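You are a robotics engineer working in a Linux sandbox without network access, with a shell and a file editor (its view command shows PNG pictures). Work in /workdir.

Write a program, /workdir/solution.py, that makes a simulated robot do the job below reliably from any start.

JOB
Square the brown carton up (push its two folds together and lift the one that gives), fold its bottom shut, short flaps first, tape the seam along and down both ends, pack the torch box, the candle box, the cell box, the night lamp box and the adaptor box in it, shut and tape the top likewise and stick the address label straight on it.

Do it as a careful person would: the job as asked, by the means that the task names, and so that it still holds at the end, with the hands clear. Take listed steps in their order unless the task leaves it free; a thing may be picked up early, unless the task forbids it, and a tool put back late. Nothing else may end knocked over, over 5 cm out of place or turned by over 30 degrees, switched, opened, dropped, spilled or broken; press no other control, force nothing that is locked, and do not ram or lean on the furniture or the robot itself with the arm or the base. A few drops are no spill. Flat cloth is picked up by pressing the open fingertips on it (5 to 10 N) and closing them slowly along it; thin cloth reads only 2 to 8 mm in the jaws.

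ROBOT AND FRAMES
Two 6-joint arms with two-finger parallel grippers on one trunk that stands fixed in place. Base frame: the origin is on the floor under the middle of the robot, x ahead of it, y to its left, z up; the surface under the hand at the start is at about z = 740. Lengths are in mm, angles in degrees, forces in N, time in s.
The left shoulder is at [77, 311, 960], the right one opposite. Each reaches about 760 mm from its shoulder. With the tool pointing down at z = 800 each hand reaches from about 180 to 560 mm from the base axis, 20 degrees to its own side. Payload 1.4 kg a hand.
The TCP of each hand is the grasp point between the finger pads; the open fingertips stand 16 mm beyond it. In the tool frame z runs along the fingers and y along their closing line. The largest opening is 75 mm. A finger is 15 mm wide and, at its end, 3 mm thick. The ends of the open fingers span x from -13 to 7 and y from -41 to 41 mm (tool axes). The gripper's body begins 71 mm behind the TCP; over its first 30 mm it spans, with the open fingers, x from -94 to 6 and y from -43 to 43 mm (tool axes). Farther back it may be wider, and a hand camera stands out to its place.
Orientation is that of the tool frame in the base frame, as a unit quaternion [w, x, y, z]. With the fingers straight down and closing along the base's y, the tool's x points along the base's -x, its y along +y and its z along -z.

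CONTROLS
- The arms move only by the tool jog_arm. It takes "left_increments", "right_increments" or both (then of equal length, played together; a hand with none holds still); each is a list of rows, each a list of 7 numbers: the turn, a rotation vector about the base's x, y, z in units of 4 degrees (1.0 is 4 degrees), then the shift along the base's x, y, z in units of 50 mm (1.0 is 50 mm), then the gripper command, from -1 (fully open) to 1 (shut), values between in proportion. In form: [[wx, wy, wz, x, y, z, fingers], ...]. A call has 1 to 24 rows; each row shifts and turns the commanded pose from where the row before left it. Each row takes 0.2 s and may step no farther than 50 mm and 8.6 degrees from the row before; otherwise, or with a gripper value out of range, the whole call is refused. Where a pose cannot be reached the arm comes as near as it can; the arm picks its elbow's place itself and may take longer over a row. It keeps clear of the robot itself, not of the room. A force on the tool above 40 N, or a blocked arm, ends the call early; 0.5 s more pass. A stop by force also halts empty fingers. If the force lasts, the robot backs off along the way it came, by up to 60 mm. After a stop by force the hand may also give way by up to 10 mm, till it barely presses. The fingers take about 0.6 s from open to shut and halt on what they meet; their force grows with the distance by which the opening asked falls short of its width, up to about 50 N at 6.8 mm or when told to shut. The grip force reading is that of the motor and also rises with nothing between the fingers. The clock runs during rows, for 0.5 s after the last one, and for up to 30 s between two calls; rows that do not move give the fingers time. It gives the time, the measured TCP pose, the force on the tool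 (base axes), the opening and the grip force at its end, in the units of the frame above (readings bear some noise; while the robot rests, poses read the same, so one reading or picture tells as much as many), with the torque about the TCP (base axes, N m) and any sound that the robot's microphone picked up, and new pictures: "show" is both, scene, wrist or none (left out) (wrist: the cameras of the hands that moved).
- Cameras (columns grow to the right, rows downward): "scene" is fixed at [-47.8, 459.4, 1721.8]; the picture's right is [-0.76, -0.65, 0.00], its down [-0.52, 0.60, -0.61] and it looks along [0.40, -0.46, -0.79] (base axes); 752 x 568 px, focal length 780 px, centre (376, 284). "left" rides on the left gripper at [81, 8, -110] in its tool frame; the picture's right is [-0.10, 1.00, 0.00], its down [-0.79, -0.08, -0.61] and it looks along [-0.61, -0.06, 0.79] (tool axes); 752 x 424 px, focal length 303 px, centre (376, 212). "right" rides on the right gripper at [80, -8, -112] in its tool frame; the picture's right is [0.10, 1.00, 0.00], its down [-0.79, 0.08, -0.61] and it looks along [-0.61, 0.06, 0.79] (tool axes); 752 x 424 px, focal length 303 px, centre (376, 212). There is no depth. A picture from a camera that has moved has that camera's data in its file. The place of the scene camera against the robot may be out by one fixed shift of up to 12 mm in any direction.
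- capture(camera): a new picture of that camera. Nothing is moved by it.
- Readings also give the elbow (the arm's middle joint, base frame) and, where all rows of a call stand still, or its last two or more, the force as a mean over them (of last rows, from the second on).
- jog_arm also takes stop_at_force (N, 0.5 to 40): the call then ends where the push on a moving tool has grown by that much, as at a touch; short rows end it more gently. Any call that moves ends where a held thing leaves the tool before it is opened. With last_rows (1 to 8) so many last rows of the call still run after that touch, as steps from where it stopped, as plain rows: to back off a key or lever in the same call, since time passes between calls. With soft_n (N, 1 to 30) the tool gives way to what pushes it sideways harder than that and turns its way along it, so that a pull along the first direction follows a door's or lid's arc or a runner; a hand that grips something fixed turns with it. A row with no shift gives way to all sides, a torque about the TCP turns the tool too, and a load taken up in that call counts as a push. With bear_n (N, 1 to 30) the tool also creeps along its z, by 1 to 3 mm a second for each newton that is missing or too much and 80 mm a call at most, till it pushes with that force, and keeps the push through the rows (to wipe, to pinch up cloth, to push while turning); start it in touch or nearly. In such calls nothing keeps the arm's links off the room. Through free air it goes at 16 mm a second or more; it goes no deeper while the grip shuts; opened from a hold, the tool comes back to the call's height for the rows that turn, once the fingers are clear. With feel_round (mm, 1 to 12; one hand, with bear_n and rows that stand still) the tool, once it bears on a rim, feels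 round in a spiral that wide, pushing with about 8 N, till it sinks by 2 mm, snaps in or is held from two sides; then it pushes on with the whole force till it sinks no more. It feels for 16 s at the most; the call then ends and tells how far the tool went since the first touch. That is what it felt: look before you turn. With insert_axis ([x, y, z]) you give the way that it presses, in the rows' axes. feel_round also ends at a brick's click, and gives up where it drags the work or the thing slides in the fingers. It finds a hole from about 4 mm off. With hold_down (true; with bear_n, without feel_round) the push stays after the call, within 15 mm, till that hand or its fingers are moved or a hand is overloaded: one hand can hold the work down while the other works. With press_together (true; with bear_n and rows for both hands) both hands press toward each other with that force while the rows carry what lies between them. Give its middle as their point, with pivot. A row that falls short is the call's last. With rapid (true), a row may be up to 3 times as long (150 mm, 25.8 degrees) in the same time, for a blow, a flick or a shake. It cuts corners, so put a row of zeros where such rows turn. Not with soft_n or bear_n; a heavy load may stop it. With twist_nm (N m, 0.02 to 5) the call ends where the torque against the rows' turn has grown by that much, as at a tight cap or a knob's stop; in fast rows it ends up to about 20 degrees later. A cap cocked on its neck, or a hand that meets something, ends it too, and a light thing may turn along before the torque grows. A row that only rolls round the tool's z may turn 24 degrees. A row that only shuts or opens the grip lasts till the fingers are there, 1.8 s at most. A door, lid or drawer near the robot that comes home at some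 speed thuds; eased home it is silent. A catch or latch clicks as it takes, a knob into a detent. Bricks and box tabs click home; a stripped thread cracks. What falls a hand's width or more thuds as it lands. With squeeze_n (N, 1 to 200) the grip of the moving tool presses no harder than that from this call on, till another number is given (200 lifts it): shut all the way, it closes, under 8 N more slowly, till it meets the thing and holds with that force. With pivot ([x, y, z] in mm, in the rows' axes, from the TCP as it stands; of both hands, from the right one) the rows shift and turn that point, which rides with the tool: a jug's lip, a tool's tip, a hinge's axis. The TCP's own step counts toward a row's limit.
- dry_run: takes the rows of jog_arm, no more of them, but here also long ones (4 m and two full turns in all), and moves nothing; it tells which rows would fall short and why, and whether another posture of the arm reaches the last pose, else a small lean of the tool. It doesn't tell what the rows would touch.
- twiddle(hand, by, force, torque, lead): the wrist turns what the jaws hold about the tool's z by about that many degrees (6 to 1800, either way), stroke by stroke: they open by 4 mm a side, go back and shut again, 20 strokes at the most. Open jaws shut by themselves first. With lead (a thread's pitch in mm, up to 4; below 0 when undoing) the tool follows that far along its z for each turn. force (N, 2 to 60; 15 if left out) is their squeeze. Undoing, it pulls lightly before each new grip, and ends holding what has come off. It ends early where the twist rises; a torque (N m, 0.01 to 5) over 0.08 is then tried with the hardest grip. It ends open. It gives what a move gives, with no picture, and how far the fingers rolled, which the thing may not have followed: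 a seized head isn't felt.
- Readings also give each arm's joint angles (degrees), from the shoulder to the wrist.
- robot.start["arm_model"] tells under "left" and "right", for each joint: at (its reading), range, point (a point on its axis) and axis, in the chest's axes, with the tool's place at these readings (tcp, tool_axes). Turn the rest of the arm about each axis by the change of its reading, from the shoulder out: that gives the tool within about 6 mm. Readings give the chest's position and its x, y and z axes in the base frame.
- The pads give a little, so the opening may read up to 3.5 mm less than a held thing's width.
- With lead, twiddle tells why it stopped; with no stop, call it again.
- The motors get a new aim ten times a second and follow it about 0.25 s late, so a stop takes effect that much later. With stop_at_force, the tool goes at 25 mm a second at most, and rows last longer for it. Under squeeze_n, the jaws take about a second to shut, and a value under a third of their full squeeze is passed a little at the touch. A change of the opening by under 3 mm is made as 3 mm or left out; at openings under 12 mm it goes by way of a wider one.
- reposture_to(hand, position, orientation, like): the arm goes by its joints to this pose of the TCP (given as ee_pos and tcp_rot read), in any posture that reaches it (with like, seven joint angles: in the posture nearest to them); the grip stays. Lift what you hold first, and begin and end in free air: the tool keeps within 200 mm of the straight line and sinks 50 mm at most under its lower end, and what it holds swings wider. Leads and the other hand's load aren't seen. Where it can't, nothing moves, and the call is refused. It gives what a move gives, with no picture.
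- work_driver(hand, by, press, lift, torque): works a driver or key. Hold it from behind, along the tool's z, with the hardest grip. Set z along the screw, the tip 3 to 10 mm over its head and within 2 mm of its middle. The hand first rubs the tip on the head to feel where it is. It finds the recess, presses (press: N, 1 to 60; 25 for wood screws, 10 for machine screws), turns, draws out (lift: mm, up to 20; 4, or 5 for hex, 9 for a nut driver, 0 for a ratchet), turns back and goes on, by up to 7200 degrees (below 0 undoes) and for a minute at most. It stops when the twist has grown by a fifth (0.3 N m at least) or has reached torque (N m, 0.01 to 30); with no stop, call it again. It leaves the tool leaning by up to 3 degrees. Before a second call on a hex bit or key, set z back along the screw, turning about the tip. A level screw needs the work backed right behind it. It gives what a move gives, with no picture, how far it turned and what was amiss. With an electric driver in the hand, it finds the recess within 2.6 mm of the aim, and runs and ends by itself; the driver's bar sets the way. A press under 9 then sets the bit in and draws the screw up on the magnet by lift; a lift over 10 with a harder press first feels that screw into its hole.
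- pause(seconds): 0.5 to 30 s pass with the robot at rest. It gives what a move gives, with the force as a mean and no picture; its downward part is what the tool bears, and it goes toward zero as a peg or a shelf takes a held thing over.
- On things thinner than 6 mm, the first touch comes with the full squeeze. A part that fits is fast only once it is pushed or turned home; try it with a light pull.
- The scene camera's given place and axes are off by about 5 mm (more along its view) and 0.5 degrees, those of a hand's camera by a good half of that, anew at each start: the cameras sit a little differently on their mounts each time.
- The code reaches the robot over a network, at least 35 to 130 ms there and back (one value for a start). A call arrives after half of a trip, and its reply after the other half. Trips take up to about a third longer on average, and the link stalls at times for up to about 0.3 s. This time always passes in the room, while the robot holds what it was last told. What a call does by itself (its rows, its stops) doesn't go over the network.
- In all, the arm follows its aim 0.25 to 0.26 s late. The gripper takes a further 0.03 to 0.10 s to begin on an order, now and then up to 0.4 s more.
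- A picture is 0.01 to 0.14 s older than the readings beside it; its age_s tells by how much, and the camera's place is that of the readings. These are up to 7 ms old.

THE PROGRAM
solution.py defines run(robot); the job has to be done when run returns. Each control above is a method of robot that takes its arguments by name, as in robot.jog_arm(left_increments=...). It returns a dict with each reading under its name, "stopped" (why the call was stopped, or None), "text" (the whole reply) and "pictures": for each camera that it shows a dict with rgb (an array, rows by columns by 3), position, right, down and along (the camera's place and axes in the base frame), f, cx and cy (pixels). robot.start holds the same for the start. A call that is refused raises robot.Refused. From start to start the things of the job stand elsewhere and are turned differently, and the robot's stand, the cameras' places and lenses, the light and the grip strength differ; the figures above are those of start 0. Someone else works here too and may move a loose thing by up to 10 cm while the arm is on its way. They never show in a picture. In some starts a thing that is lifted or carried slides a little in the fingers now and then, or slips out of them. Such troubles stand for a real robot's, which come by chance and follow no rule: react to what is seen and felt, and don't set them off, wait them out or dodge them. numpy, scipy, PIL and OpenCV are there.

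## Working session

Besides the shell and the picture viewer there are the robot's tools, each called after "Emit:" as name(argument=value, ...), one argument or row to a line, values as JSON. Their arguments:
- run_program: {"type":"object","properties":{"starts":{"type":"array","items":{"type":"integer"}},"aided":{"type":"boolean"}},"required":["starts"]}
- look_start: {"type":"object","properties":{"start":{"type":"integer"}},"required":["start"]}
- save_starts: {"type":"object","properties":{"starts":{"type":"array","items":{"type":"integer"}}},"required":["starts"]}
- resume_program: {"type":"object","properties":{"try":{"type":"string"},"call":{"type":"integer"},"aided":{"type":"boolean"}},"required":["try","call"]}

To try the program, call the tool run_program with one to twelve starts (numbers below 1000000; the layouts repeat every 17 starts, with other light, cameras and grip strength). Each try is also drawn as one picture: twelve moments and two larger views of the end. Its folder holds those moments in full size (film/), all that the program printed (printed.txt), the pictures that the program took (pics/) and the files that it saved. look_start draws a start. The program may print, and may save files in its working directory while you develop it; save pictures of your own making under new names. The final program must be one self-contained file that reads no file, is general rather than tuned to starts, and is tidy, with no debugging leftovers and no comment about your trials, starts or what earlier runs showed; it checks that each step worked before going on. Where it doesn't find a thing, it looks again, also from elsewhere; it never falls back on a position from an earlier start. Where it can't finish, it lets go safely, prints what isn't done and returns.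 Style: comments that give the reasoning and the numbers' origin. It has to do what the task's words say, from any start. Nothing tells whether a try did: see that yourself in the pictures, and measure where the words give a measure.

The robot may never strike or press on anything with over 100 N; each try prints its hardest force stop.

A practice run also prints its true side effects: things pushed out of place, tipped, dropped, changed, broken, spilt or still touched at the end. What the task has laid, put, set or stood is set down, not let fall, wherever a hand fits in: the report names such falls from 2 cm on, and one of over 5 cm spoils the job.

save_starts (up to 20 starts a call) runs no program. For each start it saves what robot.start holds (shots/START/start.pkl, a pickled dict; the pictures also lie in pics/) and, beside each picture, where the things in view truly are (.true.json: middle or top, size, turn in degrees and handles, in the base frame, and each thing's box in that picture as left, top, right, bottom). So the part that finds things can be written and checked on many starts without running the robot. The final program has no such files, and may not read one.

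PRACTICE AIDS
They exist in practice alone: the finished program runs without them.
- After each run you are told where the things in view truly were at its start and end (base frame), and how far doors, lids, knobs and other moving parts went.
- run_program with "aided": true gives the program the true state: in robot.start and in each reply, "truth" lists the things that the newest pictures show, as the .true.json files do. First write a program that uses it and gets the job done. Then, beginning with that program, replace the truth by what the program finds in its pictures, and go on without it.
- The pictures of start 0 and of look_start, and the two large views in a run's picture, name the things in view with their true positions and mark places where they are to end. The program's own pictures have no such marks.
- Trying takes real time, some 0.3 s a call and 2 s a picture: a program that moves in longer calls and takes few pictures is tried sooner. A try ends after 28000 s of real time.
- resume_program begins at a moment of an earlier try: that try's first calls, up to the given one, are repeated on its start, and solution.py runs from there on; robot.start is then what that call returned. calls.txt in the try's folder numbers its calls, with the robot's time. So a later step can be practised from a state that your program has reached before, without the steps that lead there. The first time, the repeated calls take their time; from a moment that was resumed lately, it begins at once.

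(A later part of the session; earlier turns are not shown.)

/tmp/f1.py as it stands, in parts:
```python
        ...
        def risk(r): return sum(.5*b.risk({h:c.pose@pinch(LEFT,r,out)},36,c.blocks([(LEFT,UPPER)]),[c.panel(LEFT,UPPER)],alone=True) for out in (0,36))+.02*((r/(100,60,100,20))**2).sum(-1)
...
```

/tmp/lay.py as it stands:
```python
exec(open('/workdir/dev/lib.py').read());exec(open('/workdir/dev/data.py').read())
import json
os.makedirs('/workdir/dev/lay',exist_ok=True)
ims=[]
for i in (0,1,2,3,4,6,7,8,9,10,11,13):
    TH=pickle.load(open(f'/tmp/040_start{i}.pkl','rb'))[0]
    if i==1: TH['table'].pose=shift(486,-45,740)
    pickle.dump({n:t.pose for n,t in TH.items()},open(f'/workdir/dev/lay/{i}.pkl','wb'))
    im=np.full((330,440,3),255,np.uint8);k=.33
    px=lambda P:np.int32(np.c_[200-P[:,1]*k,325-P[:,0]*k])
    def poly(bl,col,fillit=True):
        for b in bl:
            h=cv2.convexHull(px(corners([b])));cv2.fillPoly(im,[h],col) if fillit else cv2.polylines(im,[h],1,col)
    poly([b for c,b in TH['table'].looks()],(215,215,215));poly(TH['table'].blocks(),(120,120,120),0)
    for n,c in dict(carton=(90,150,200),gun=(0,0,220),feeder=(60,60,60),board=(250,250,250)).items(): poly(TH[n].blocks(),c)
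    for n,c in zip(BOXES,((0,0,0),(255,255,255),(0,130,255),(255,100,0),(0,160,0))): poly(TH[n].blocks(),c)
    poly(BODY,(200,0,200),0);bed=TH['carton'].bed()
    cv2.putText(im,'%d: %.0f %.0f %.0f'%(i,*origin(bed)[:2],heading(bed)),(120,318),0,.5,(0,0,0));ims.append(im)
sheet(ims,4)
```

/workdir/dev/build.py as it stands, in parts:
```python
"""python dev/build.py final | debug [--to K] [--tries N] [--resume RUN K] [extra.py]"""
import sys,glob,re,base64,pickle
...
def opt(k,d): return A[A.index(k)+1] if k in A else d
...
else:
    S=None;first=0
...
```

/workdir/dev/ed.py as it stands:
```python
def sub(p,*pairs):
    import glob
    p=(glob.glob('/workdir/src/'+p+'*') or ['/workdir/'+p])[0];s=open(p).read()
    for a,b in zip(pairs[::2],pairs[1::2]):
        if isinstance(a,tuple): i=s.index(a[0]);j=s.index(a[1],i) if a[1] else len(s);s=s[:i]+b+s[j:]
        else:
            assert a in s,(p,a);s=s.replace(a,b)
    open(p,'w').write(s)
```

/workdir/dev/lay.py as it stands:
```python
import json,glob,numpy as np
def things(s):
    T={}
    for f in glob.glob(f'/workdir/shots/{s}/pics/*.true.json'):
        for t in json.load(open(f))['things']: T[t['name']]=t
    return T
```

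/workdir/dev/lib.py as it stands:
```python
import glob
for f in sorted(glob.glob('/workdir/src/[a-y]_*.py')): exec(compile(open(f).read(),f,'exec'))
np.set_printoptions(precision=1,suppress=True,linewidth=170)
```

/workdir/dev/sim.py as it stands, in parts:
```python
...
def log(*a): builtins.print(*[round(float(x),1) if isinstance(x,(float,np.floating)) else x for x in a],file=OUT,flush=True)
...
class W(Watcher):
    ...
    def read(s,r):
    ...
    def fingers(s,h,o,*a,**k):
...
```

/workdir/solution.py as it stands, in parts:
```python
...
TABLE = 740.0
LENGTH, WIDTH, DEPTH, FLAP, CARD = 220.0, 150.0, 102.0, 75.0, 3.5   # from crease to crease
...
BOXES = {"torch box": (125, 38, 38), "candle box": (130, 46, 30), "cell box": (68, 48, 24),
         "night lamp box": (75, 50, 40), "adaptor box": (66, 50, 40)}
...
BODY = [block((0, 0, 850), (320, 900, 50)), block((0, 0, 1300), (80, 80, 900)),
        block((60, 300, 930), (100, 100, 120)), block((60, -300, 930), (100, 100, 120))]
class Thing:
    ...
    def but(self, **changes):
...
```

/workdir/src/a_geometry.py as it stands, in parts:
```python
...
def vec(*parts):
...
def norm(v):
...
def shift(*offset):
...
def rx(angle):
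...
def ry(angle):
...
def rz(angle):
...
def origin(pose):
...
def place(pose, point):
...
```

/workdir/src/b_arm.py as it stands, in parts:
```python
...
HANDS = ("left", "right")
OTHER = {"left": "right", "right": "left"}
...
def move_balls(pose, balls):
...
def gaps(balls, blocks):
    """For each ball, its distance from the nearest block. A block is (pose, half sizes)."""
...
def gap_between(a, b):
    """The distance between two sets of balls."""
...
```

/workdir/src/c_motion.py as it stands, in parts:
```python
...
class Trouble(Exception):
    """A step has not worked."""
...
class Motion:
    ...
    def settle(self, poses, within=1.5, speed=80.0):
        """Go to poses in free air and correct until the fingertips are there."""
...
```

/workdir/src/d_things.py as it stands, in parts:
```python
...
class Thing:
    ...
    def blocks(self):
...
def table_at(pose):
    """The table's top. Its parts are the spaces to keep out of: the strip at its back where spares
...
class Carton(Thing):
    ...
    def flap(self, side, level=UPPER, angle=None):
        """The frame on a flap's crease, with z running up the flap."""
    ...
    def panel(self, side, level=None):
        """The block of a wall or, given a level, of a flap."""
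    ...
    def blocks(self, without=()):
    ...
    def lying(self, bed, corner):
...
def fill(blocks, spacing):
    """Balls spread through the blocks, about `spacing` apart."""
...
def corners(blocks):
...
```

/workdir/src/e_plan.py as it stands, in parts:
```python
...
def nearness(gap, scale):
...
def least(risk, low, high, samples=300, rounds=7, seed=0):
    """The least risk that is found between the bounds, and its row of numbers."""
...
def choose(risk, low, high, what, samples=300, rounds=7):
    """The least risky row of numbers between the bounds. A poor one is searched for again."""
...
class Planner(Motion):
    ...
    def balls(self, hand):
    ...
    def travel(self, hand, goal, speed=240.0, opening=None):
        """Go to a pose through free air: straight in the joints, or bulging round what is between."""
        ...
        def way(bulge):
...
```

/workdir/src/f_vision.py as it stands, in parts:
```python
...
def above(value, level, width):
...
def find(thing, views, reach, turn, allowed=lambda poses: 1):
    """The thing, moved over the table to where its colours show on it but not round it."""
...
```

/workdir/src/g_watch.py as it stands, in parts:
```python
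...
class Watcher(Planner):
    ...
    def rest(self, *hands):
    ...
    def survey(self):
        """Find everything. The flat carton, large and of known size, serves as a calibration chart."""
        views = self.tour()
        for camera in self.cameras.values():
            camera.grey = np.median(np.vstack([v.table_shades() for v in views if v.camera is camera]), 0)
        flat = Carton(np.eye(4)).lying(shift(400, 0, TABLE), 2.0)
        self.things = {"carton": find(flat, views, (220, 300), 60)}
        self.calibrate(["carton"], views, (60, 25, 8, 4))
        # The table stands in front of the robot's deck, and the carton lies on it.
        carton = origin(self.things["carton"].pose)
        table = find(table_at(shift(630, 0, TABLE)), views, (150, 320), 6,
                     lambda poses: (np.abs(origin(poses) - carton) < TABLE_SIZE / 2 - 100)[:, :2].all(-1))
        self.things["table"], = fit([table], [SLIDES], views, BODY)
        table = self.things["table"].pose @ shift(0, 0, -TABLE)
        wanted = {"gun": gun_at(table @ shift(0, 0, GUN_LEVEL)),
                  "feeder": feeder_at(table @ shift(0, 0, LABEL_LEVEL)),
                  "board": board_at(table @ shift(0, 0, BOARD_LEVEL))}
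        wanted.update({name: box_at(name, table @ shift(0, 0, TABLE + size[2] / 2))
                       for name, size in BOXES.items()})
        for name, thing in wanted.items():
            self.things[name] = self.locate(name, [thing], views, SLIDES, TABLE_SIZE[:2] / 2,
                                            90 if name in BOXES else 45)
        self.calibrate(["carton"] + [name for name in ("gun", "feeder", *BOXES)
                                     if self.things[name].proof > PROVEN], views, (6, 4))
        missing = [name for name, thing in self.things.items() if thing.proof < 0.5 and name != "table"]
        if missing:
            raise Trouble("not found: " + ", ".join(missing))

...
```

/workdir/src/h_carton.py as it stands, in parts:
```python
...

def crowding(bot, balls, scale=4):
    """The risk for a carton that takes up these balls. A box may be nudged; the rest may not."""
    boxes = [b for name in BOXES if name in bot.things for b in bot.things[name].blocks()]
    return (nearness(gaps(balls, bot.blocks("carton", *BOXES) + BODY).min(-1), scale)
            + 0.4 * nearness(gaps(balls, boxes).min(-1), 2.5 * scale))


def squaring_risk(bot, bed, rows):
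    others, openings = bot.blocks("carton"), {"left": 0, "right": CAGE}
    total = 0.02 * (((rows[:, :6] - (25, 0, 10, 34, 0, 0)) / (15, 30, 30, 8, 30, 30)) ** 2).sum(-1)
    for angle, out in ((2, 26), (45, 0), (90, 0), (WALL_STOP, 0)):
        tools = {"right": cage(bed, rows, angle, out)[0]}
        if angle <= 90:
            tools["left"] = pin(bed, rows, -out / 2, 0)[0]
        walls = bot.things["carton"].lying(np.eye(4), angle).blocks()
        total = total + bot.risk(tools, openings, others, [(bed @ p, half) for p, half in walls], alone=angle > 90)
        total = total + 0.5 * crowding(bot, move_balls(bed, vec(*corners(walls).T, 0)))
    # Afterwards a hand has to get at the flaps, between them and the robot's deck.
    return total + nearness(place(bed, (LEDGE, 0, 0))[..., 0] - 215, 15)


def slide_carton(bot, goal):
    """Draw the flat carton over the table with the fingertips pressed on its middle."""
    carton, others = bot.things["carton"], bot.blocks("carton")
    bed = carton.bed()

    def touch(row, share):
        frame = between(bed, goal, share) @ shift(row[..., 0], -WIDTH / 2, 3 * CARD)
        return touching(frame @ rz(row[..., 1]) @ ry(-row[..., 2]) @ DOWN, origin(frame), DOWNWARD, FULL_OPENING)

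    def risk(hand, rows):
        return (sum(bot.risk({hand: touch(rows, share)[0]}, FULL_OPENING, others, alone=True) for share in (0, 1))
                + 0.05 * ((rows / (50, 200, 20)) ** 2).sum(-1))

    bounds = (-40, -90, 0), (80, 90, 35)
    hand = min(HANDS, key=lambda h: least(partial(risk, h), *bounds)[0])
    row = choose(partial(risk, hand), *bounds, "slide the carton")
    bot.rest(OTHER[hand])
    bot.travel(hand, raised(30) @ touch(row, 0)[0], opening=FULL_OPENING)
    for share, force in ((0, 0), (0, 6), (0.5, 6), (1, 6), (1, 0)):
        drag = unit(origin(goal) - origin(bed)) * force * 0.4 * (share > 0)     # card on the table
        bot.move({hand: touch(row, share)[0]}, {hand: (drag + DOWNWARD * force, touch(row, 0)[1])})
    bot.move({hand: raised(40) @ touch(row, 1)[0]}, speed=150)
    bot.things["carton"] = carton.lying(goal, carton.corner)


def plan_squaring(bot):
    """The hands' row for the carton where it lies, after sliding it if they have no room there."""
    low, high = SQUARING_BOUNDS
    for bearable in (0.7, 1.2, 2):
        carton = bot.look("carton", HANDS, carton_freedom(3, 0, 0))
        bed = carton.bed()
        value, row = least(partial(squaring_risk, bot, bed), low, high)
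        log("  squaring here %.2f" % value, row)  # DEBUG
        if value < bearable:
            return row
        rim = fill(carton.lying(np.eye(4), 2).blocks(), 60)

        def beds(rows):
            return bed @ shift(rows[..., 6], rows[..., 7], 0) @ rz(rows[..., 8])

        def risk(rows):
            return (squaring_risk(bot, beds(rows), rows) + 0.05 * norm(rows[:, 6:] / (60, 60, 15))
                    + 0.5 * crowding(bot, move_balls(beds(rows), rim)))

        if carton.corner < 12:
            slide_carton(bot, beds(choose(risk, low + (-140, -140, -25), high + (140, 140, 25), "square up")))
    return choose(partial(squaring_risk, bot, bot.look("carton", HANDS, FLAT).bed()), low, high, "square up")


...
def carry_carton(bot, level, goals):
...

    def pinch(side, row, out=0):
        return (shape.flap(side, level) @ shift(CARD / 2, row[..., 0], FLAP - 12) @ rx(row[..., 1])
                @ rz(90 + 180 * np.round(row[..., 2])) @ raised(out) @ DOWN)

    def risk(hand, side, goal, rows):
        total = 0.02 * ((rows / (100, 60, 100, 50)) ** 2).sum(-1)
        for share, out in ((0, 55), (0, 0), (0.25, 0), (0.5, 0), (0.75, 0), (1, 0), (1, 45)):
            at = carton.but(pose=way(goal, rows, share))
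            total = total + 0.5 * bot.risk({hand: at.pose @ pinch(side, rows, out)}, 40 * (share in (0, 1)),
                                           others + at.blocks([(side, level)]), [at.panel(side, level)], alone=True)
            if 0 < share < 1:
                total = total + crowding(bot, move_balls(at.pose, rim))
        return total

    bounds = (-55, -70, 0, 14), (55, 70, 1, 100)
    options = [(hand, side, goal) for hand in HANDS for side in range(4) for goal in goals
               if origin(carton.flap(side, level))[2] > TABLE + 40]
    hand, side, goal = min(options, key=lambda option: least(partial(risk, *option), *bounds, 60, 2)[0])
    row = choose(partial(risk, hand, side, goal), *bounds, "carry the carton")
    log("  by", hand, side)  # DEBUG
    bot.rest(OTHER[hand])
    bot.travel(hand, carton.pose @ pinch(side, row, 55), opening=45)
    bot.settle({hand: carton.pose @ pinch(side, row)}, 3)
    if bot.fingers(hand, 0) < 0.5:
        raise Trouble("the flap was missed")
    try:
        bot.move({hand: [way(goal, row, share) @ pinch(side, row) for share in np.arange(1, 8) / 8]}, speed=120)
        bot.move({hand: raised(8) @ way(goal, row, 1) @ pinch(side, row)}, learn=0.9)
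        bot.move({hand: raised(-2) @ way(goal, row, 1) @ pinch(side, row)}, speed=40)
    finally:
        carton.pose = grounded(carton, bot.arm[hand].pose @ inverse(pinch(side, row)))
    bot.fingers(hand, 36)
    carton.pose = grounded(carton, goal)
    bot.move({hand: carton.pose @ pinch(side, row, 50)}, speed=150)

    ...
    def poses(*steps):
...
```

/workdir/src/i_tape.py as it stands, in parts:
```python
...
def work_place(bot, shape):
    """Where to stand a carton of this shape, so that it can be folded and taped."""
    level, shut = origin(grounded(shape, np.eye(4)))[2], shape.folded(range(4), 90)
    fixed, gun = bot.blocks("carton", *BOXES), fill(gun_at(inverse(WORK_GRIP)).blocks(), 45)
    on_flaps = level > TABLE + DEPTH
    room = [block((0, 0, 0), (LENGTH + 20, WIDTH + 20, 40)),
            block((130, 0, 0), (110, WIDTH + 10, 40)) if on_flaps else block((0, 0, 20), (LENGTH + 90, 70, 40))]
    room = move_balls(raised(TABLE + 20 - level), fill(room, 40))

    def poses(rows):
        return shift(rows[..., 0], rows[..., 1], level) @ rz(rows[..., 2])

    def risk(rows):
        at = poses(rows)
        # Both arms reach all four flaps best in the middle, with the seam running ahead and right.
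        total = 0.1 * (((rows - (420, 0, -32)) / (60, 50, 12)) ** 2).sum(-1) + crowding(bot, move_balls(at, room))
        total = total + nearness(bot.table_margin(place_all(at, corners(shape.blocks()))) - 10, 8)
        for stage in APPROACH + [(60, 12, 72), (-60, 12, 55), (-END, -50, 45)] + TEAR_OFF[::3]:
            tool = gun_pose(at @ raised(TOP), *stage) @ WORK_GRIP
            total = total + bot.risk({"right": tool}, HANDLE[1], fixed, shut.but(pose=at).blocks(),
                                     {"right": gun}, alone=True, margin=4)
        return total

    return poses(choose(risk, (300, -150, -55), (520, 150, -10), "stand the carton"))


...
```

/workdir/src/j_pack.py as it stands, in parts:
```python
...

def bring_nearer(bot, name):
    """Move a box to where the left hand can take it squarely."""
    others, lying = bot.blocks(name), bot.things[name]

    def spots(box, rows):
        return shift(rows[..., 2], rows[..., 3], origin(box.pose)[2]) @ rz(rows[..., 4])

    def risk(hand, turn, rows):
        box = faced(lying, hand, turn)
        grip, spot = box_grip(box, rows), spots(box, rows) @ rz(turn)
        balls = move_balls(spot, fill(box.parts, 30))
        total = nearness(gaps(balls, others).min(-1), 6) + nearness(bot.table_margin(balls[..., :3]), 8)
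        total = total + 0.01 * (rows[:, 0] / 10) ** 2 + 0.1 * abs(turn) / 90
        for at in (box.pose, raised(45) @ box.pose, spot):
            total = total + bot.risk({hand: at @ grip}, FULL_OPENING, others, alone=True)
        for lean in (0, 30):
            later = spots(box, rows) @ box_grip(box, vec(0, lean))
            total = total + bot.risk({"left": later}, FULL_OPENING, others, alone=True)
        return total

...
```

View /tmp/m.png

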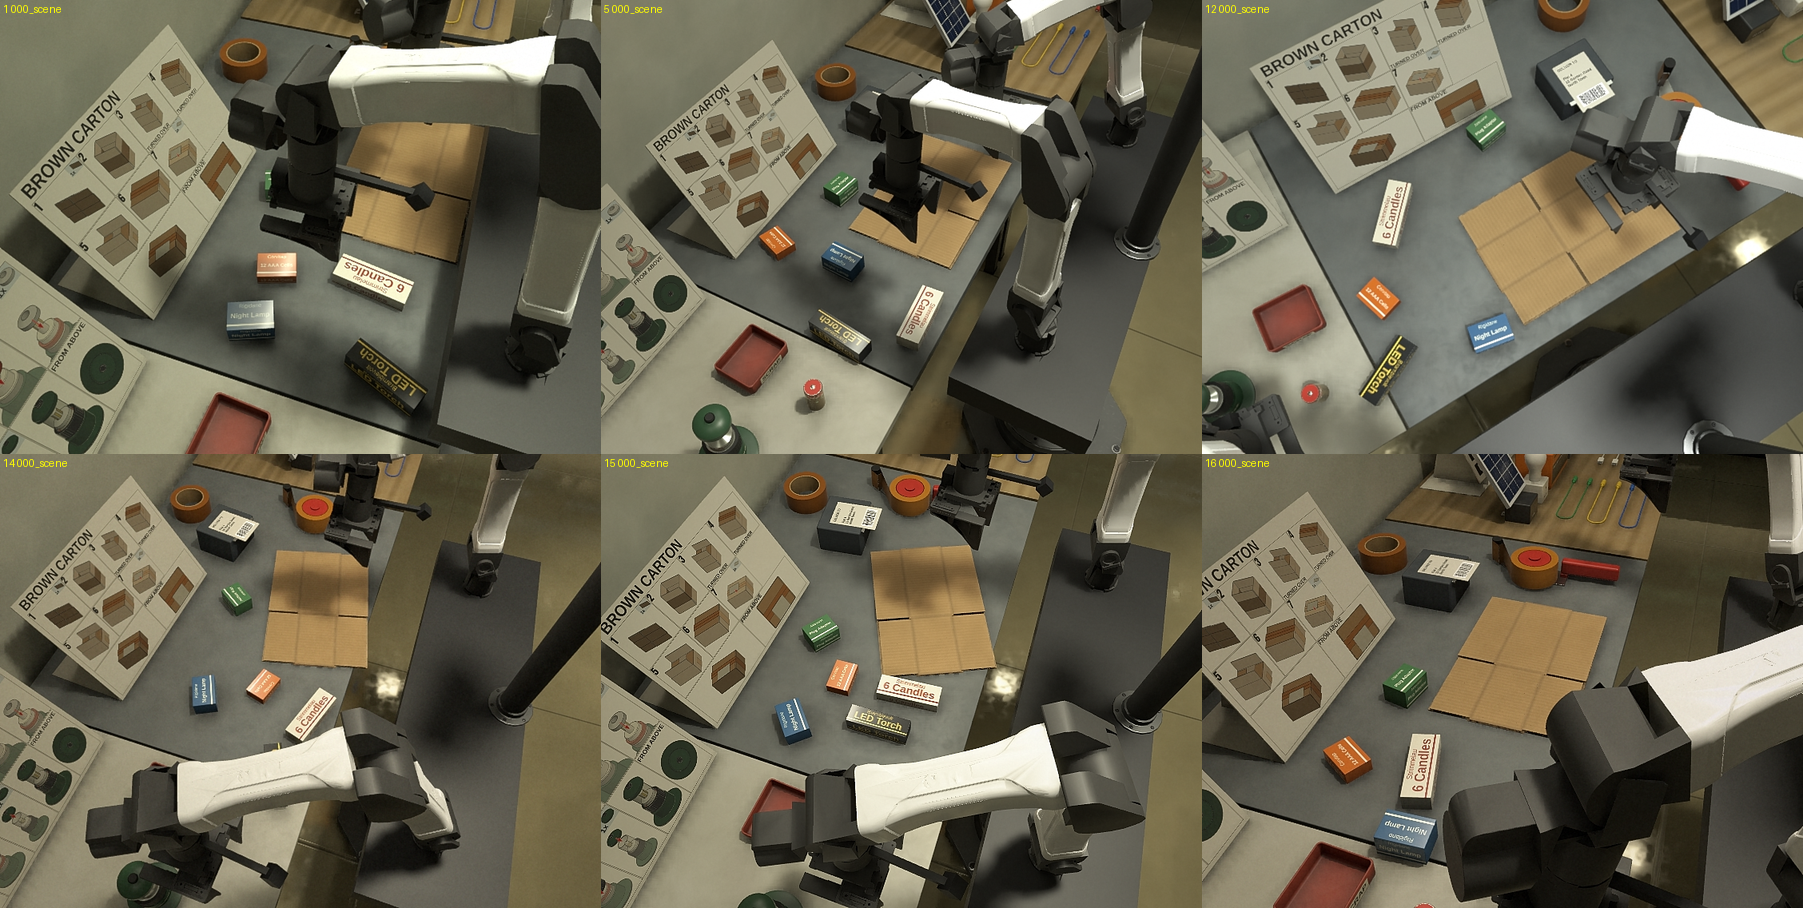

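```bash
cd /workdir && export OMP_NUM_THREADS=1 OPENBLAS_NUM_THREADS=1 && python - <<'EOF'
exec(open('/workdir/dev/ed.py').read())
sub('g_',("        # The table stands in front","        table = self.things[\"table\"].pose @"),'''        tables = [find(table_at(shift(570, y, TABLE)), views, (170, 120), 6) for y in (-280, -100, 80)]
        self.things["table"] = max((fit([table], [SLIDES], views, BODY, (20, 5))[0] for table in tables),
                                   key=lambda table: table.proof)
''')
sub('h_',("def crowding","def squaring_risk"),'''def crowding(bot, balls):
    """The risk for a carton that takes up these balls. A box only costs the work of moving it."""
    return nearness(gaps(balls, bot.blocks("carton", *BOXES) + BODY).min(-1), 4) + sum(
        0.15 * above(-gaps(balls, bot.things[name].blocks()).min(-1), -12, 6) for name in BOXES if name in bot.things)


def make_room(bot, balls):
    for name in BOXES:
        if name in bot.things and gaps(balls, bot.things[name].blocks()).min() < 3:
            move_box(bot, name, balls)


def sweep(carton):
    """Balls that fill what the carton takes up while it is squared, in the frame of its bed."""
    return np.vstack([fill(carton.lying(np.eye(4), angle).blocks(), spacing)
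                      for angle, spacing in ((2, 60), (45, 250), (90, 250), (WALL_STOP, 250))])


''',
'''        total = total + 0.5 * crowding(bot, move_balls(bed, vec(*corners(walls).T, 0)))
''','',
'''    return total + nearness(place(bed, (LEDGE, 0, 0))[..., 0] - 215, 15)''',
'''    total = total + nearness(place(bed, (LEDGE, 0, 0))[..., 0] - 242, 10)
    return total + crowding(bot, move_balls(bed, sweep(bot.things["carton"])))''',
("        rim = fill(carton.lying(np.eye(4), 2)","        def beds"),"\n",
("            return (squaring_risk(bot, beds(rows), rows) + 0.05","    return choose(partial(squaring_risk"),
'''            return squaring_risk(bot, beds(rows), rows) + 0.05 * norm(rows[:, 6:] / (60, 60, 15))

        if carton.corner < 12:
            goal = beds(choose(risk, low + (-140, -140, -30), high + (140, 140, 30), "square up", 600, 10))
            make_room(bot, move_balls(goal, sweep(carton)))
            slide_carton(bot, goal)
''',
'''@ shift(CARD / 2, row[..., 0], FLAP - 12) @ rx(row[..., 1])
                @ rz(90''','''@ shift(CARD / 2, row[..., 0], FLAP - 10) @ ry(slant) @ rx(row[..., 1])
                @ rz(90''',
'def pinch(side, row, out=0)','def pinch(side, row, out=0, slant=0)',
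("        total = 0.02 * ((rows / (100, 60, 100, 50))","    bot.rest(OTHER[hand])\n    bot.travel(hand, carton.pose @ pinch"),
'''        total = 0.02 * ((rows / (100, 60, 100, 50, 15)) ** 2).sum(-1)
        for share, out in ((0, 42), (0, 0), (0.2, 0), (0.45, 0), (0.7, 0), (1, 0), (1, 42)):
            at = carton.but(pose=way(goal, rows, share))
            tool = at.pose @ pinch(side, rows, out, rows[:, 4] * (share == 0))
            total = total + 0.5 * bot.risk({hand: tool}, 36 * (share in (0, 1)), others + at.blocks([(side, level)]),
                                           [at.panel(side, level)], alone=True)
            if 0 < share < 1:
                total = total + nearness(gaps(move_balls(at.pose, rim), others + BODY).min(-1), 5)
        return total

    bounds = (-65, -70, 0, 14, 0), (65, 70, 1, 100, 22)
    heights = np.array([origin(carton.flap(side, level))[2] for side in range(4)])
    options = [(hand, side, goal) for hand in HANDS for goal in goals
               for side in np.flatnonzero(heights > heights.max() - 20)]
    hand, side, goal = min(options, key=lambda option: least(partial(risk, *option), *bounds, 120, 3)[0])
    row = choose(partial(risk, hand, side, goal), *bounds, "carry the carton")
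    log("  by", hand, side)  # DEBUG
''',
("    bot.travel(hand, carton.pose @ pinch(side, row, 55)","    try:"),
'''    bot.travel(hand, carton.pose @ pinch(side, row, 45, row[4]), opening=45)
    bot.settle({hand: carton.pose @ pinch(side, row, 0, row[4])}, 3)
    if bot.fingers(hand, 0) < 0.5:
        raise Trouble("the flap was missed")
''',
"for share in np.arange(1, 8) / 8]","for share in np.linspace(0.2, 0.88, 7)]")
sub('i_','''    return poses(choose(risk, (300, -150, -55), (520, 150, -10), "stand the carton"))''',
'''    goal = poses(choose(risk, (300, -150, -55), (520, 150, -10), "stand the carton"))
    make_room(bot, move_balls(goal, room))
    return goal''')
sub('j_','''def bring_nearer(bot, name):
    """Move a box to where the left hand can take it squarely."""''','''def move_box(bot, name, room):
    """Move a box to where the left hand can take it squarely, away from the balls of `room`."""''',
"        total = total + 0.01 * (rows[:, 0] / 10) ** 2 + 0.1 * abs(turn) / 90\n",
"        total = total + 0.01 * (rows[:, 0] / 10) ** 2 + 0.1 * abs(turn) / 90 + 0.3 * nearness(rows[:, 3], 150)\n        total = total + nearness(gap_between(balls, room), 8)\n",
"bring_nearer(bot, name)","move_box(bot, name, fill(carton.blocks(), 110))")
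EOF
timeout 400 python dev/v5.py | cut -c1-250 | awk '{print substr($0,1,28), substr($0,length($0)-100)}'; python /tmp/lay.py; timeout 450 python dev/sim.py 4,11
```

```text
0 |tab [ 535 -147] -1 0.66 | 05  50] 6 0.94 |tor  -1 0.90 |can  -0 0.81 |cel  0 0.94 |nig  -1 0.92 |ada  -0 0.93 [ 536. -145.] 13s
1 |tab [536 -45] -1 0.45 |gu  [689 158] -3 0.87 |tor  0 0.86 |can  -0 0.88 |cel  0 0.93 |nig  0 0.92 |ada  -1 0.93 [540. -51.] 12s
2 |tab [584 -93] 0 0.69 |gun boa [792 115] 0 0.97 |tor  0 0.93 |can  1 0.76 |cel  0 0.95 |nig  0 0.90 |ada  0 0.91 [582. -93.] 13s
3 |tab [582 -95] -1 0.72 |gu 780  50] -0 0.95 |tor  -0 0.91 |can  -0 0.84 |cel  -1 0.97 |nig  -0 0.93 |ada  1 0.92 [587. -96.] 12s
4 |tab [534 -90] -0 0.71 |gu 740 110] 2 0.94 |tor  -1 0.97 |can  -0 0.92 |cel  -0 0.96 |nig  -0 0.97 |ada  -1 0.96 [533. -97.] 12s
6 |tab [ 537 -145] -0 0.60 | ] 3 0.90 |tor  -0 0.95 |can  -1 0.83 |cel [5 0] -1 0.95 |nig  -0 0.96 |ada  -1 0.95 [ 539. -136.] 12s
7 |tab [ 632 -247] 0 0.76 |g  [839 -78] 2 0.96 |tor  0 0.97 |can  -0 0.86 |cel  0 0.91 |nig  1 0.95 |ada  0 0.95 [ 635. -248.] 12s
8 |tab [584 -42] -0 0.68 |gu 80 136] -4 0.95 |tor  -1 0.94 |can  -0 0.88 |cel  -0 0.94 |nig  -1 0.98 |ada  -0 0.94 [584. -42.] 13s
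9 |tab [ 532 -192] 0 0.71 |g 726 -25] 0 0.94 |tor  0 0.87 |can  -0 0.83 |cel  -0 0.94 |nig  -0 0.96 |ada  0 0.95 [ 530. -192.] 13s
10 |tab [ 634 -143] 1 0.57 | 31] -0 0.95 |tor  0 0.95 |can  0 0.84 |cel  0 0.96 |nig [-2  3] 0 0.90 |ada  1 0.94 [ 636. -143.] 13s
11 |tab [634 -96] -0 0.76 |g  [829  67] 0 0.94 |tor  -0 0.95 |can  0 0.87 |cel  -0 0.94 |nig  -0 0.89 |ada  1 0.95 [635. -92.] 12s
13 |tab [ 634 -138] 1 0.77 | 17  52] -1 0.96 |tor  -0 0.97 |can  1 0.88 |cel  0 0.95 |nig  -0 0.94 |ada  -0 0.94 [ 623. -143.] 14s
11 8 packing the night lamp box: no room to reach the night lamp box sim 398s calls 211 pics 64 cpu 31s 
     !! IK tip_over 239 left [ 17.9  68.   13.8  50.1  34.2 -13.8] -11.6 
     pack the cell box  risk 2.38 (| | palm:-3 | | palm:8 | | | | | | |) 
     reach the night lamp box  risk 244.22 (risk150:261 | palm:-21 arm:-1 | palm:-14 | | |)
4 ok sim 660s calls 366 pics 105 cpu 36s 
     !! IK tip_over 239 left [ 16.8  63.2  13.8  66.3  44.1 -12.4] -10.5
```

```bash
cd /workdir && export OMP_NUM_THREADS=1 OPENBLAS_NUM_THREADS=1 && python dev/build.py debug --to 3 --tries 3 && (timeout 900 python dev/sim.py 0,1,2,3,6,7,8,9,10,13 > /tmp/simall.txt 2>&1 &)
```

```text
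(no output)
```

Emit:
run_program(
  starts=[5,12,14,15,16],
  aided=true,
)

```text
start 5: the program ran to its end; ended at 189 s after 125 calls; force stops 0; side effects: none; picture: runs/041_start5/film.png
truly, at the start (base frame, mm): brown carton middle [410.0, 35.0, 742.0], turned -90.0 degrees; torch box middle [402.0, 399.0, 759.0], turned -8.0 degrees; brown carton inside top [365.0, 35.0, 818.0], turned -90.0 degrees; candle box middle [284.0, 288.0, 755.0], turned 93.0 degrees; cell box middle [648.0, 256.0, 752.0], turned -21.0 degrees; night lamp box middle [490.0, 240.0, 760.0], turned -4.0 degrees; adaptor box middle [606.0, 55.0, 760.0], turned -100.0 degrees; address label middle [630.0, -210.0, 815.0], turned -90.0 degrees; brown carton back bottom flap middle [321.0, -115.0, 751.0], turned to 0.0 degrees (shut 90.0, open 0.0); brown carton front bottom flap middle [321.0, 35.0, 742.0], turned to 0.0 degrees (shut 90.0, open 0.0); brown carton left bottom flap middle [325.0, 70.0, 748.0], turned to 0.0 degrees (shut 90.0, open 0.0); brown carton back wall middle [410.0, -115.0, 751.0], turned to 178.0 degrees (shut 90.0, open 0.0); brown carton left wall middle [410.0, 70.0, 748.0], turned to 2.0 degrees (shut 90.0, open 0.0); brown carton back top flap middle [499.0, -115.0, 751.0], turned to 0.0 degrees (shut 90.0, open 0.0); brown carton front top flap middle [499.0, 35.0, 742.0], turned to 0.0 degrees (shut 90.0, open 0.0); brown carton left top flap middle [495.0, 70.0, 748.0], turned to 0.0 degrees (shut 90.0, open 0.0)
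truly, at the end (base frame, mm): brown carton middle [378.0, 162.0, 774.0], turned -58.0 degrees; torch box middle [402.0, 399.0, 759.0], turned -8.0 degrees; brown carton inside top [332.0, 128.0, 842.0], turned -58.0 degrees; candle box middle [282.0, 292.0, 755.0], turned 91.0 degrees; cell box middle [648.0, 256.0, 752.0], turned -21.0 degrees; night lamp box middle [490.0, 240.0, 760.0], turned -4.0 degrees; adaptor box middle [606.0, 55.0, 760.0], turned -100.0 degrees; address label middle [630.0, -210.0, 815.0], turned -90.0 degrees; brown carton left top flap middle [431.0, 234.0, 797.0], turned to 0.4 degrees (shut 90.0, open 0.0); red tape gun middle [439.0, -351.0, 769.0], turned 2.0 degrees; brown carton left wall middle [359.0, 191.0, 782.0], turned to 2.0 degrees (shut 90.0, open 0.0); leaking battery middle [375.0, 530.0, 771.0], turned -90.0 degrees; brown carton front top flap middle [453.0, 207.0, 789.0], turned to -0.4 degrees (shut 90.0, open 0.0); brown carton left bottom flap middle [287.0, 148.0, 768.0], turned to 0.5 degrees (shut 90.0, open 0.0); lantern hood middle [455.0, 680.0, 874.0], turned -90.0 degrees; brown carton front bottom flap middle [303.0, 117.0, 758.0], turned to -0.2 degrees (shut 90.0, open 0.0)
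truly, parts that move: brown carton back bottom flap turns from 90 (shut) to 0 (open) degrees: 0 at the start, 0 to 0 on the way, 0 at the end; brown carton front bottom flap turns from 90 (shut) to 0 (open) degrees: 0 at the start, -4 to 0 on the way, -0.2 at the end; brown carton left bottom flap turns from 90 (shut) to 0 (open) degrees: 0 at the start, 0 to 4.3 on the way, 0.5 at the end; brown carton back wall turns from 90 (shut) to 0 (open) degrees: 178 at the start, 178 to 178 on the way, 178 at the end; brown carton left wall turns from 90 (shut) to 0 (open) degrees: 2 at the start, 2 to 2 on the way, 2 at the end; brown carton back top flap turns from 90 (shut) to 0 (open) degrees: 0 at the start, -1.4 to 0 on the way, -1.4 at the end; brown carton front top flap turns from 90 (shut) to 0 (open) degrees: 0 at the start, -0.4 to 0 on the way, -0.4 at the end; brown carton left top flap turns from 90 (shut) to 0 (open) degrees: 0 at the start, 0 to 0.4 on the way, 0.4 at the end

start 12: the program ran to its end; ended at 191 s after 134 calls; force stops 0; side effects: none; picture: runs/041_start12/film.png
truly, at the start (base frame, mm): brown carton middle [410.0, 35.0, 742.0], turned -90.0 degrees; torch box middle [343.0, 399.0, 759.0], turned 116.0 degrees; brown carton inside top [365.0, 35.0, 818.0], turned -90.0 degrees; candle box middle [605.0, 250.0, 755.0], turned -42.0 degrees; cell box middle [471.0, 354.0, 752.0], turned -162.0 degrees; night lamp box middle [302.0, 205.0, 760.0], turned -101.0 degrees; adaptor box middle [663.0, 0.0, 760.0], turned -79.0 degrees; address label middle [630.0, -210.0, 815.0], turned -90.0 degrees; brown carton back bottom flap middle [321.0, -115.0, 751.0], turned to 0.0 degrees (shut 90.0, open 0.0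); leaking battery middle [375.0, 530.0, 771.0], turned -90.0 degrees; brown carton back wall middle [410.0, -115.0, 751.0], turned to 178.0 degrees (shut 90.0, open 0.0); lantern hood middle [455.0, 680.0, 874.0], turned -90.0 degrees; brown carton front bottom flap middle [321.0, 35.0, 742.0], turned to 0.0 degrees (shut 90.0, open 0.0); lantern globe middle [455.0, 680.0, 834.0], turned -90.0 degrees; reflector middle [455.0, 680.0, 820.0], turned -90.0 degrees; lamp unit middle [455.0, 680.0, 821.0], turned -90.0 degrees
truly, at the end (base frame, mm): brown carton middle [403.0, 176.0, 742.0], turned -94.0 degrees; torch box middle [343.0, 399.0, 759.0], turned 116.0 degrees; brown carton inside top [359.0, 178.0, 819.0], turned -94.0 degrees; candle box middle [605.0, 250.0, 755.0], turned -42.0 degrees; cell box middle [471.0, 354.0, 752.0], turned -162.0 degrees; night lamp box middle [292.0, 328.0, 760.0], turned -93.0 degrees; adaptor box middle [663.0, 0.0, 760.0], turned -79.0 degrees; address label middle [630.0, -210.0, 815.0], turned -90.0 degrees; red tape gun middle [439.0, -351.0, 769.0], turned 2.0 degrees; leaking battery middle [375.0, 530.0, 771.0], turned -90.0 degrees; brown carton left bottom flap middle [321.0, 218.0, 762.0], turned to 0.3 degrees (shut 90.0, open 0.0); brown carton left wall middle [406.0, 213.0, 763.0], turned to 13.0 degrees (shut 90.0, open 0.0); brown carton left top flap middle [490.0, 207.0, 762.0], turned to 0.0 degrees (shut 90.0, open 0.0); brown carton front bottom flap middle [315.0, 181.0, 742.0], turned to -0.1 degrees (shut 90.0, open 0.0); lantern hood middle [455.0, 680.0, 874.0], turned -90.0 degrees; scrap tray middle [525.0, 515.0, 755.0], turned -93.0 degrees
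truly, parts that move: brown carton back bottom flap turns from 90 (shut) to 0 (open) degrees: 0 at the start, 0 to 1.1 on the way, 1.1 at the end; brown carton back wall turns from 90 (shut) to 0 (open) degrees: 178 at the start, 100.4 to 178 on the way, 167 at the end; brown carton front bottom flap turns from 90 (shut) to 0 (open) degrees: 0 at the start, -0.8 to 1.1 on the way, -0.1 at the end; brown carton left bottom flap turns from 90 (shut) to 0 (open) degrees: 0 at the start, -0.5 to 5.8 on the way, 0.3 at the end; brown carton back top flap turns from 90 (shut) to 0 (open) degrees: 0 at the start, 0 to 0 on the way, 0 at the end; brown carton left wall turns from 90 (shut) to 0 (open) degrees: 2 at the start, 2 to 79.6 on the way, 13 at the end; brown carton front top flap turns from 90 (shut) to 0 (open) degrees: 0 at the start, 0 to 1.1 on the way, 0.9 at the end; brown carton left top flap turns from 90 (shut) to 0 (open) degrees: 0 at the start, 0 to 0 on the way, 0 at the end

start 14: the program ran to its end; ended at 193 s after 126 calls; force stops 0; side effects: none; picture: runs/041_start14/film.png
truly, at the start (base frame, mm): brown carton middle [402.0, -146.0, 742.0], turned -76.0 degrees; torch box middle [368.0, 253.0, 759.0], turned -65.0 degrees; brown carton inside top [359.0, -157.0, 818.0], turned -76.0 degrees; candle box middle [340.0, 99.0, 755.0], turned -108.0 degrees; cell box middle [467.0, 59.0, 752.0], turned 74.0 degrees; night lamp box middle [583.0, 125.0, 760.0], turned -64.0 degrees; adaptor box middle [621.0, -159.0, 760.0], turned 144.0 degrees; address label middle [704.0, -354.0, 815.0], turned -98.0 degrees; lantern hood middle [505.0, 530.0, 874.0], turned -90.0 degrees; lantern globe middle [505.0, 530.0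, 834.0], turned -90.0 degrees; reflector middle [505.0, 530.0, 820.0], turned -90.0 degrees; lamp unit middle [505.0, 530.0, 821.0], turned -90.0 degrees; leaking battery middle [425.0, 380.0, 771.0], turned -90.0 degrees; screw collar middle [505.0, 530.0, 797.0], turned -90.0 degrees; brown carton back bottom flap middle [352.0, -313.0, 751.0], turned to 0.0 degrees (shut 90.0, open 0.0); brown carton front bottom flap middle [316.0, -168.0, 742.0], turned to 0.0 degrees (shut 90.0, open 0.0)
truly, at the end (base frame, mm): brown carton middle [416.0, -135.0, 742.0], turned -55.0 degrees; torch box middle [368.0, 253.0, 759.0], turned -65.0 degrees; brown carton inside top [379.0, -160.0, 819.0], turned -55.0 degrees; candle box middle [338.0, 112.0, 755.0], turned -110.0 degrees; cell box middle [467.0, 58.0, 752.0], turned 74.0 degrees; night lamp box middle [583.0, 125.0, 760.0], turned -64.0 degrees; adaptor box middle [626.0, -157.0, 760.0], turned 141.0 degrees; address label middle [704.0, -354.0, 815.0], turned -98.0 degrees; lantern hood middle [505.0, 530.0, 874.0], turned -90.0 degrees; leaking battery middle [425.0, 380.0, 771.0], turned -90.0 degrees; brown carton back bottom flap middle [430.0, -308.0, 752.0], turned to -1.2 degrees (shut 90.0, open 0.0); lantern globe middle [505.0, 530.0, 834.0], turned -90.0 degrees; screw collar middle [505.0, 530.0, 797.0], turned -90.0 degrees; brown carton front bottom flap middle [343.0, -186.0, 742.0], turned to -0.1 degrees (shut 90.0, open 0.0); brown carton back wall middle [502.0, -257.0, 751.0], turned to 178.0 degrees (shut 90.0, open 0.0); red tape gun middle [490.0, -531.0, 769.0], turned 1.0 degrees
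truly, parts that move: brown carton back bottom flap turns from 90 (shut) to 0 (open) degrees: 0 at the start, -1.2 to 0 on the way, -1.2 at the end; brown carton front bottom flap turns from 90 (shut) to 0 (open) degrees: 0 at the start, -4.7 to 0.3 on the way, -0.1 at the end; brown carton left bottom flap turns from 90 (shut) to 0 (open) degrees: 0 at the start, 0 to 3.8 on the way, 0.4 at the end; brown carton back wall turns from 90 (shut) to 0 (open) degrees: 178 at the start, 178 to 178 on the way, 178 at the end; brown carton left wall turns from 90 (shut) to 0 (open) degrees: 2 at the start, 2 to 2 on the way, 2 at the end; brown carton back top flap turns from 90 (shut) to 0 (open) degrees: 0 at the start, -0.1 to 0.2 on the way, -0.1 at the end; brown carton front top flap turns from 90 (shut) to 0 (open) degrees: 0 at the start, 0 to 2 on the way, 1 at the end; brown carton left top flap turns from 90 (shut) to 0 (open) degrees: 0 at the start, -1.5 to 0 on the way, -1.1 at the end

start 15: the program ran to its end; ended at 264 s after 176 calls; force stops 0; side effects: none; picture: runs/041_start15/film.png
truly, at the start (base frame, mm): brown carton middle [377.0, -132.0, 742.0], turned -66.0 degrees; torch box middle [413.0, 134.0, 759.0], turned -179.0 degrees; brown carton inside top [336.0, -150.0, 818.0], turned -66.0 degrees; candle box middle [378.0, 43.0, 755.0], turned -175.0 degrees; cell box middle [525.0, 52.0, 752.0], turned -87.0 degrees; night lamp box middle [578.0, 183.0, 760.0], turned -48.0 degrees; adaptor box middle [612.0, -37.0, 760.0], turned -125.0 degrees; address label middle [650.0, -359.0, 815.0], turned -83.0 degrees; leaking battery middle [375.0, 380.0, 771.0], turned -90.0 degrees; lantern hood middle [455.0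, 530.0, 874.0], turned -90.0 degrees; brown carton front bottom flap middle [296.0, -168.0, 742.0], turned to 0.0 degrees (shut 90.0, open 0.0); brown carton back bottom flap middle [358.0, -305.0, 751.0], turned to 0.0 degrees (shut 90.0, open 0.0); screw collar middle [455.0, 530.0, 797.0], turned -90.0 degrees; brown carton left bottom flap middle [285.0, -135.0, 748.0], turned to 0.0 degrees (shut 90.0, open 0.0); brown carton back wall middle [439.0, -268.0, 751.0], turned to 178.0 degrees (shut 90.0, open 0.0); brown carton left wall middle [363.0, -100.0, 748.0], turned to 2.0 degrees (shut 90.0, open 0.0)
truly, at the end (base frame, mm): brown carton middle [358.0, -33.0, 742.0], turned -69.0 degrees; torch box middle [409.0, 181.0, 759.0], turned 162.0 degrees; brown carton inside top [317.0, -49.0, 818.0], turned -69.0 degrees; candle box middle [350.0, 118.0, 755.0], turned -158.0 degrees; cell box middle [525.0, 52.0, 752.0], turned -87.0 degrees; night lamp box middle [578.0, 183.0, 760.0], turned -48.0 degrees; adaptor box middle [612.0, -37.0, 760.0], turned -125.0 degrees; address label middle [650.0, -359.0, 815.0], turned -84.0 degrees; lantern hood middle [455.0, 530.0, 874.0], turned -90.0 degrees; leaking battery middle [375.0, 380.0, 771.0], turned -90.0 degrees; screw collar middle [455.0, 530.0, 797.0], turned -90.0 degrees; brown carton back bottom flap middle [328.0, -205.0, 755.0], turned to -0.2 degrees (shut 90.0, open 0.0); lantern base middle [455.0, 530.0, 766.0], turned -90.0 degrees; scrap tray middle [525.0, 365.0, 755.0], turned -93.0 degrees; brown carton back wall middle [411.0, -173.0, 755.0], turned to 176.5 degrees (shut 90.0, open 0.0); red tape gun middle [530.0, -541.0, 769.0], turned 9.0 degrees
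truly, parts that move: brown carton front bottom flap turns from 90 (shut) to 0 (open) degrees: 0 at the start, -6.8 to 0.2 on the way, 0.2 at the end; brown carton back bottom flap turns from 90 (shut) to 0 (open) degrees: 0 at the start, -0.2 to 0 on the way, -0.2 at the end; brown carton left bottom flap turns from 90 (shut) to 0 (open) degrees: 0 at the start, 0 to 6.1 on the way, 0.2 at the end; brown carton back wall turns from 90 (shut) to 0 (open) degrees: 178 at the start, 119.6 to 178 on the way, 176.5 at the end; brown carton left wall turns from 90 (shut) to 0 (open) degrees: 2 at the start, 2 to 60.4 on the way, 3.5 at the end; brown carton front top flap turns from 90 (shut) to 0 (open) degrees: 0 at the start, 0 to 0.4 on the way, 0.3 at the end; brown carton back top flap turns from 90 (shut) to 0 (open) degrees: 0 at the start, 0 to 5.3 on the way, 0.5 at the end; brown carton left top flap turns from 90 (shut) to 0 (open) degrees: 0 at the start, 0 to 1.1 on the way, 0.1 at the end

start 16: the program ran to its end; ended at 187 s after 117 calls; force stops 0; side effects: none; picture: runs/041_start16/film.png
truly, at the start (base frame, mm): brown carton middle [510.0, -115.0, 742.0], turned -90.0 degrees; torch box middle [398.0, 259.0, 759.0], turned 34.0 degrees; brown carton inside top [465.0, -115.0, 818.0], turned -90.0 degrees; candle box middle [586.0, 135.0, 755.0], turned -74.0 degrees; cell box middle [710.0, 148.0, 752.0], turned -31.0 degrees; night lamp box middle [556.0, 259.0, 760.0], turned 3.0 degrees; adaptor box middle [691.0, -37.0, 760.0], turned -101.0 degrees; address label middle [730.0, -360.0, 815.0], turned -90.0 degrees; leaking battery middle [475.0, 380.0, 771.0], turned -90.0 degrees; red tape gun middle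 [539.0, -501.0, 769.0], turned 2.0 degrees; lantern hood middle [555.0, 530.0, 874.0], turned -90.0 degrees; lantern globe middle [555.0, 530.0, 834.0], turned -90.0 degrees; brown carton right bottom flap middle [425.0, -300.0, 744.0], turned to -0.0 degrees (shut 90.0, open 0.0); reflector middle [555.0, 530.0, 820.0], turned -90.0 degrees; lamp unit middle [555.0, 530.0, 821.0], turned -90.0 degrees; screw collar middle [555.0, 530.0, 797.0], turned -90.0 degrees
truly, at the end (base frame, mm): brown carton middle [529.0, 2.0, 742.0], turned -99.0 degrees; torch box middle [398.0, 259.0, 759.0], turned 34.0 degrees; brown carton inside top [485.0, 9.0, 819.0], turned -99.0 degrees; candle box middle [593.0, 172.0, 755.0], turned -70.0 degrees; cell box middle [710.0, 148.0, 752.0], turned -31.0 degrees; night lamp box middle [555.0, 262.0, 760.0], turned 7.0 degrees; adaptor box middle [691.0, -37.0, 760.0], turned -101.0 degrees; address label middle [730.0, -360.0, 815.0], turned -90.0 degrees; leaking battery middle [475.0, 380.0, 771.0], turned -90.0 degrees; brown carton right bottom flap middle [415.0, -167.0, 744.0], turned to 0.1 degrees (shut 90.0, open 0.0); red tape gun middle [539.0, -501.0, 769.0], turned 2.0 degrees; brown carton back bottom flap middle [417.0, -132.0, 751.0], turned to 0.3 degrees (shut 90.0, open 0.0); brown carton right wall middle [499.0, -181.0, 744.0], turned to 2.0 degrees (shut 90.0, open 0.0); brown carton back wall middle [504.0, -146.0, 751.0], turned to 178.0 degrees (shut 90.0, open 0.0)
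truly, parts that move: brown carton right bottom flap turns from 90 (shut) to 0 (open) degrees: -0 at the start, -0 to 0.1 on the way, 0.1 at the end; brown carton back bottom flap turns from 90 (shut) to 0 (open) degrees: 0 at the start, 0 to 0.3 on the way, 0.3 at the end; brown carton back wall turns from 90 (shut) to 0 (open) degrees: 178 at the start, 178 to 178 on the way, 178 at the end; brown carton back top flap turns from 90 (shut) to 0 (open) degrees: 0 at the start, 0 to 0.3 on the way, 0.3 at the end; brown carton front bottom flap turns from 90 (shut) to 0 (open) degrees: 0 at the start, 0 to 0 on the way, -0 at the end; brown carton left bottom flap turns from 90 (shut) to 0 (open) degrees: 0 at the start, 0 to 0.4 on the way, 0.4 at the end; brown carton left wall turns from 90 (shut) to 0 (open) degrees: 2 at the start, 2 to 2 on the way, 2 at the end; brown carton left top flap turns from 90 (shut) to 0 (open) degrees: 0 at the start, 0 to 0.1 on the way, 0.1 at the end
```

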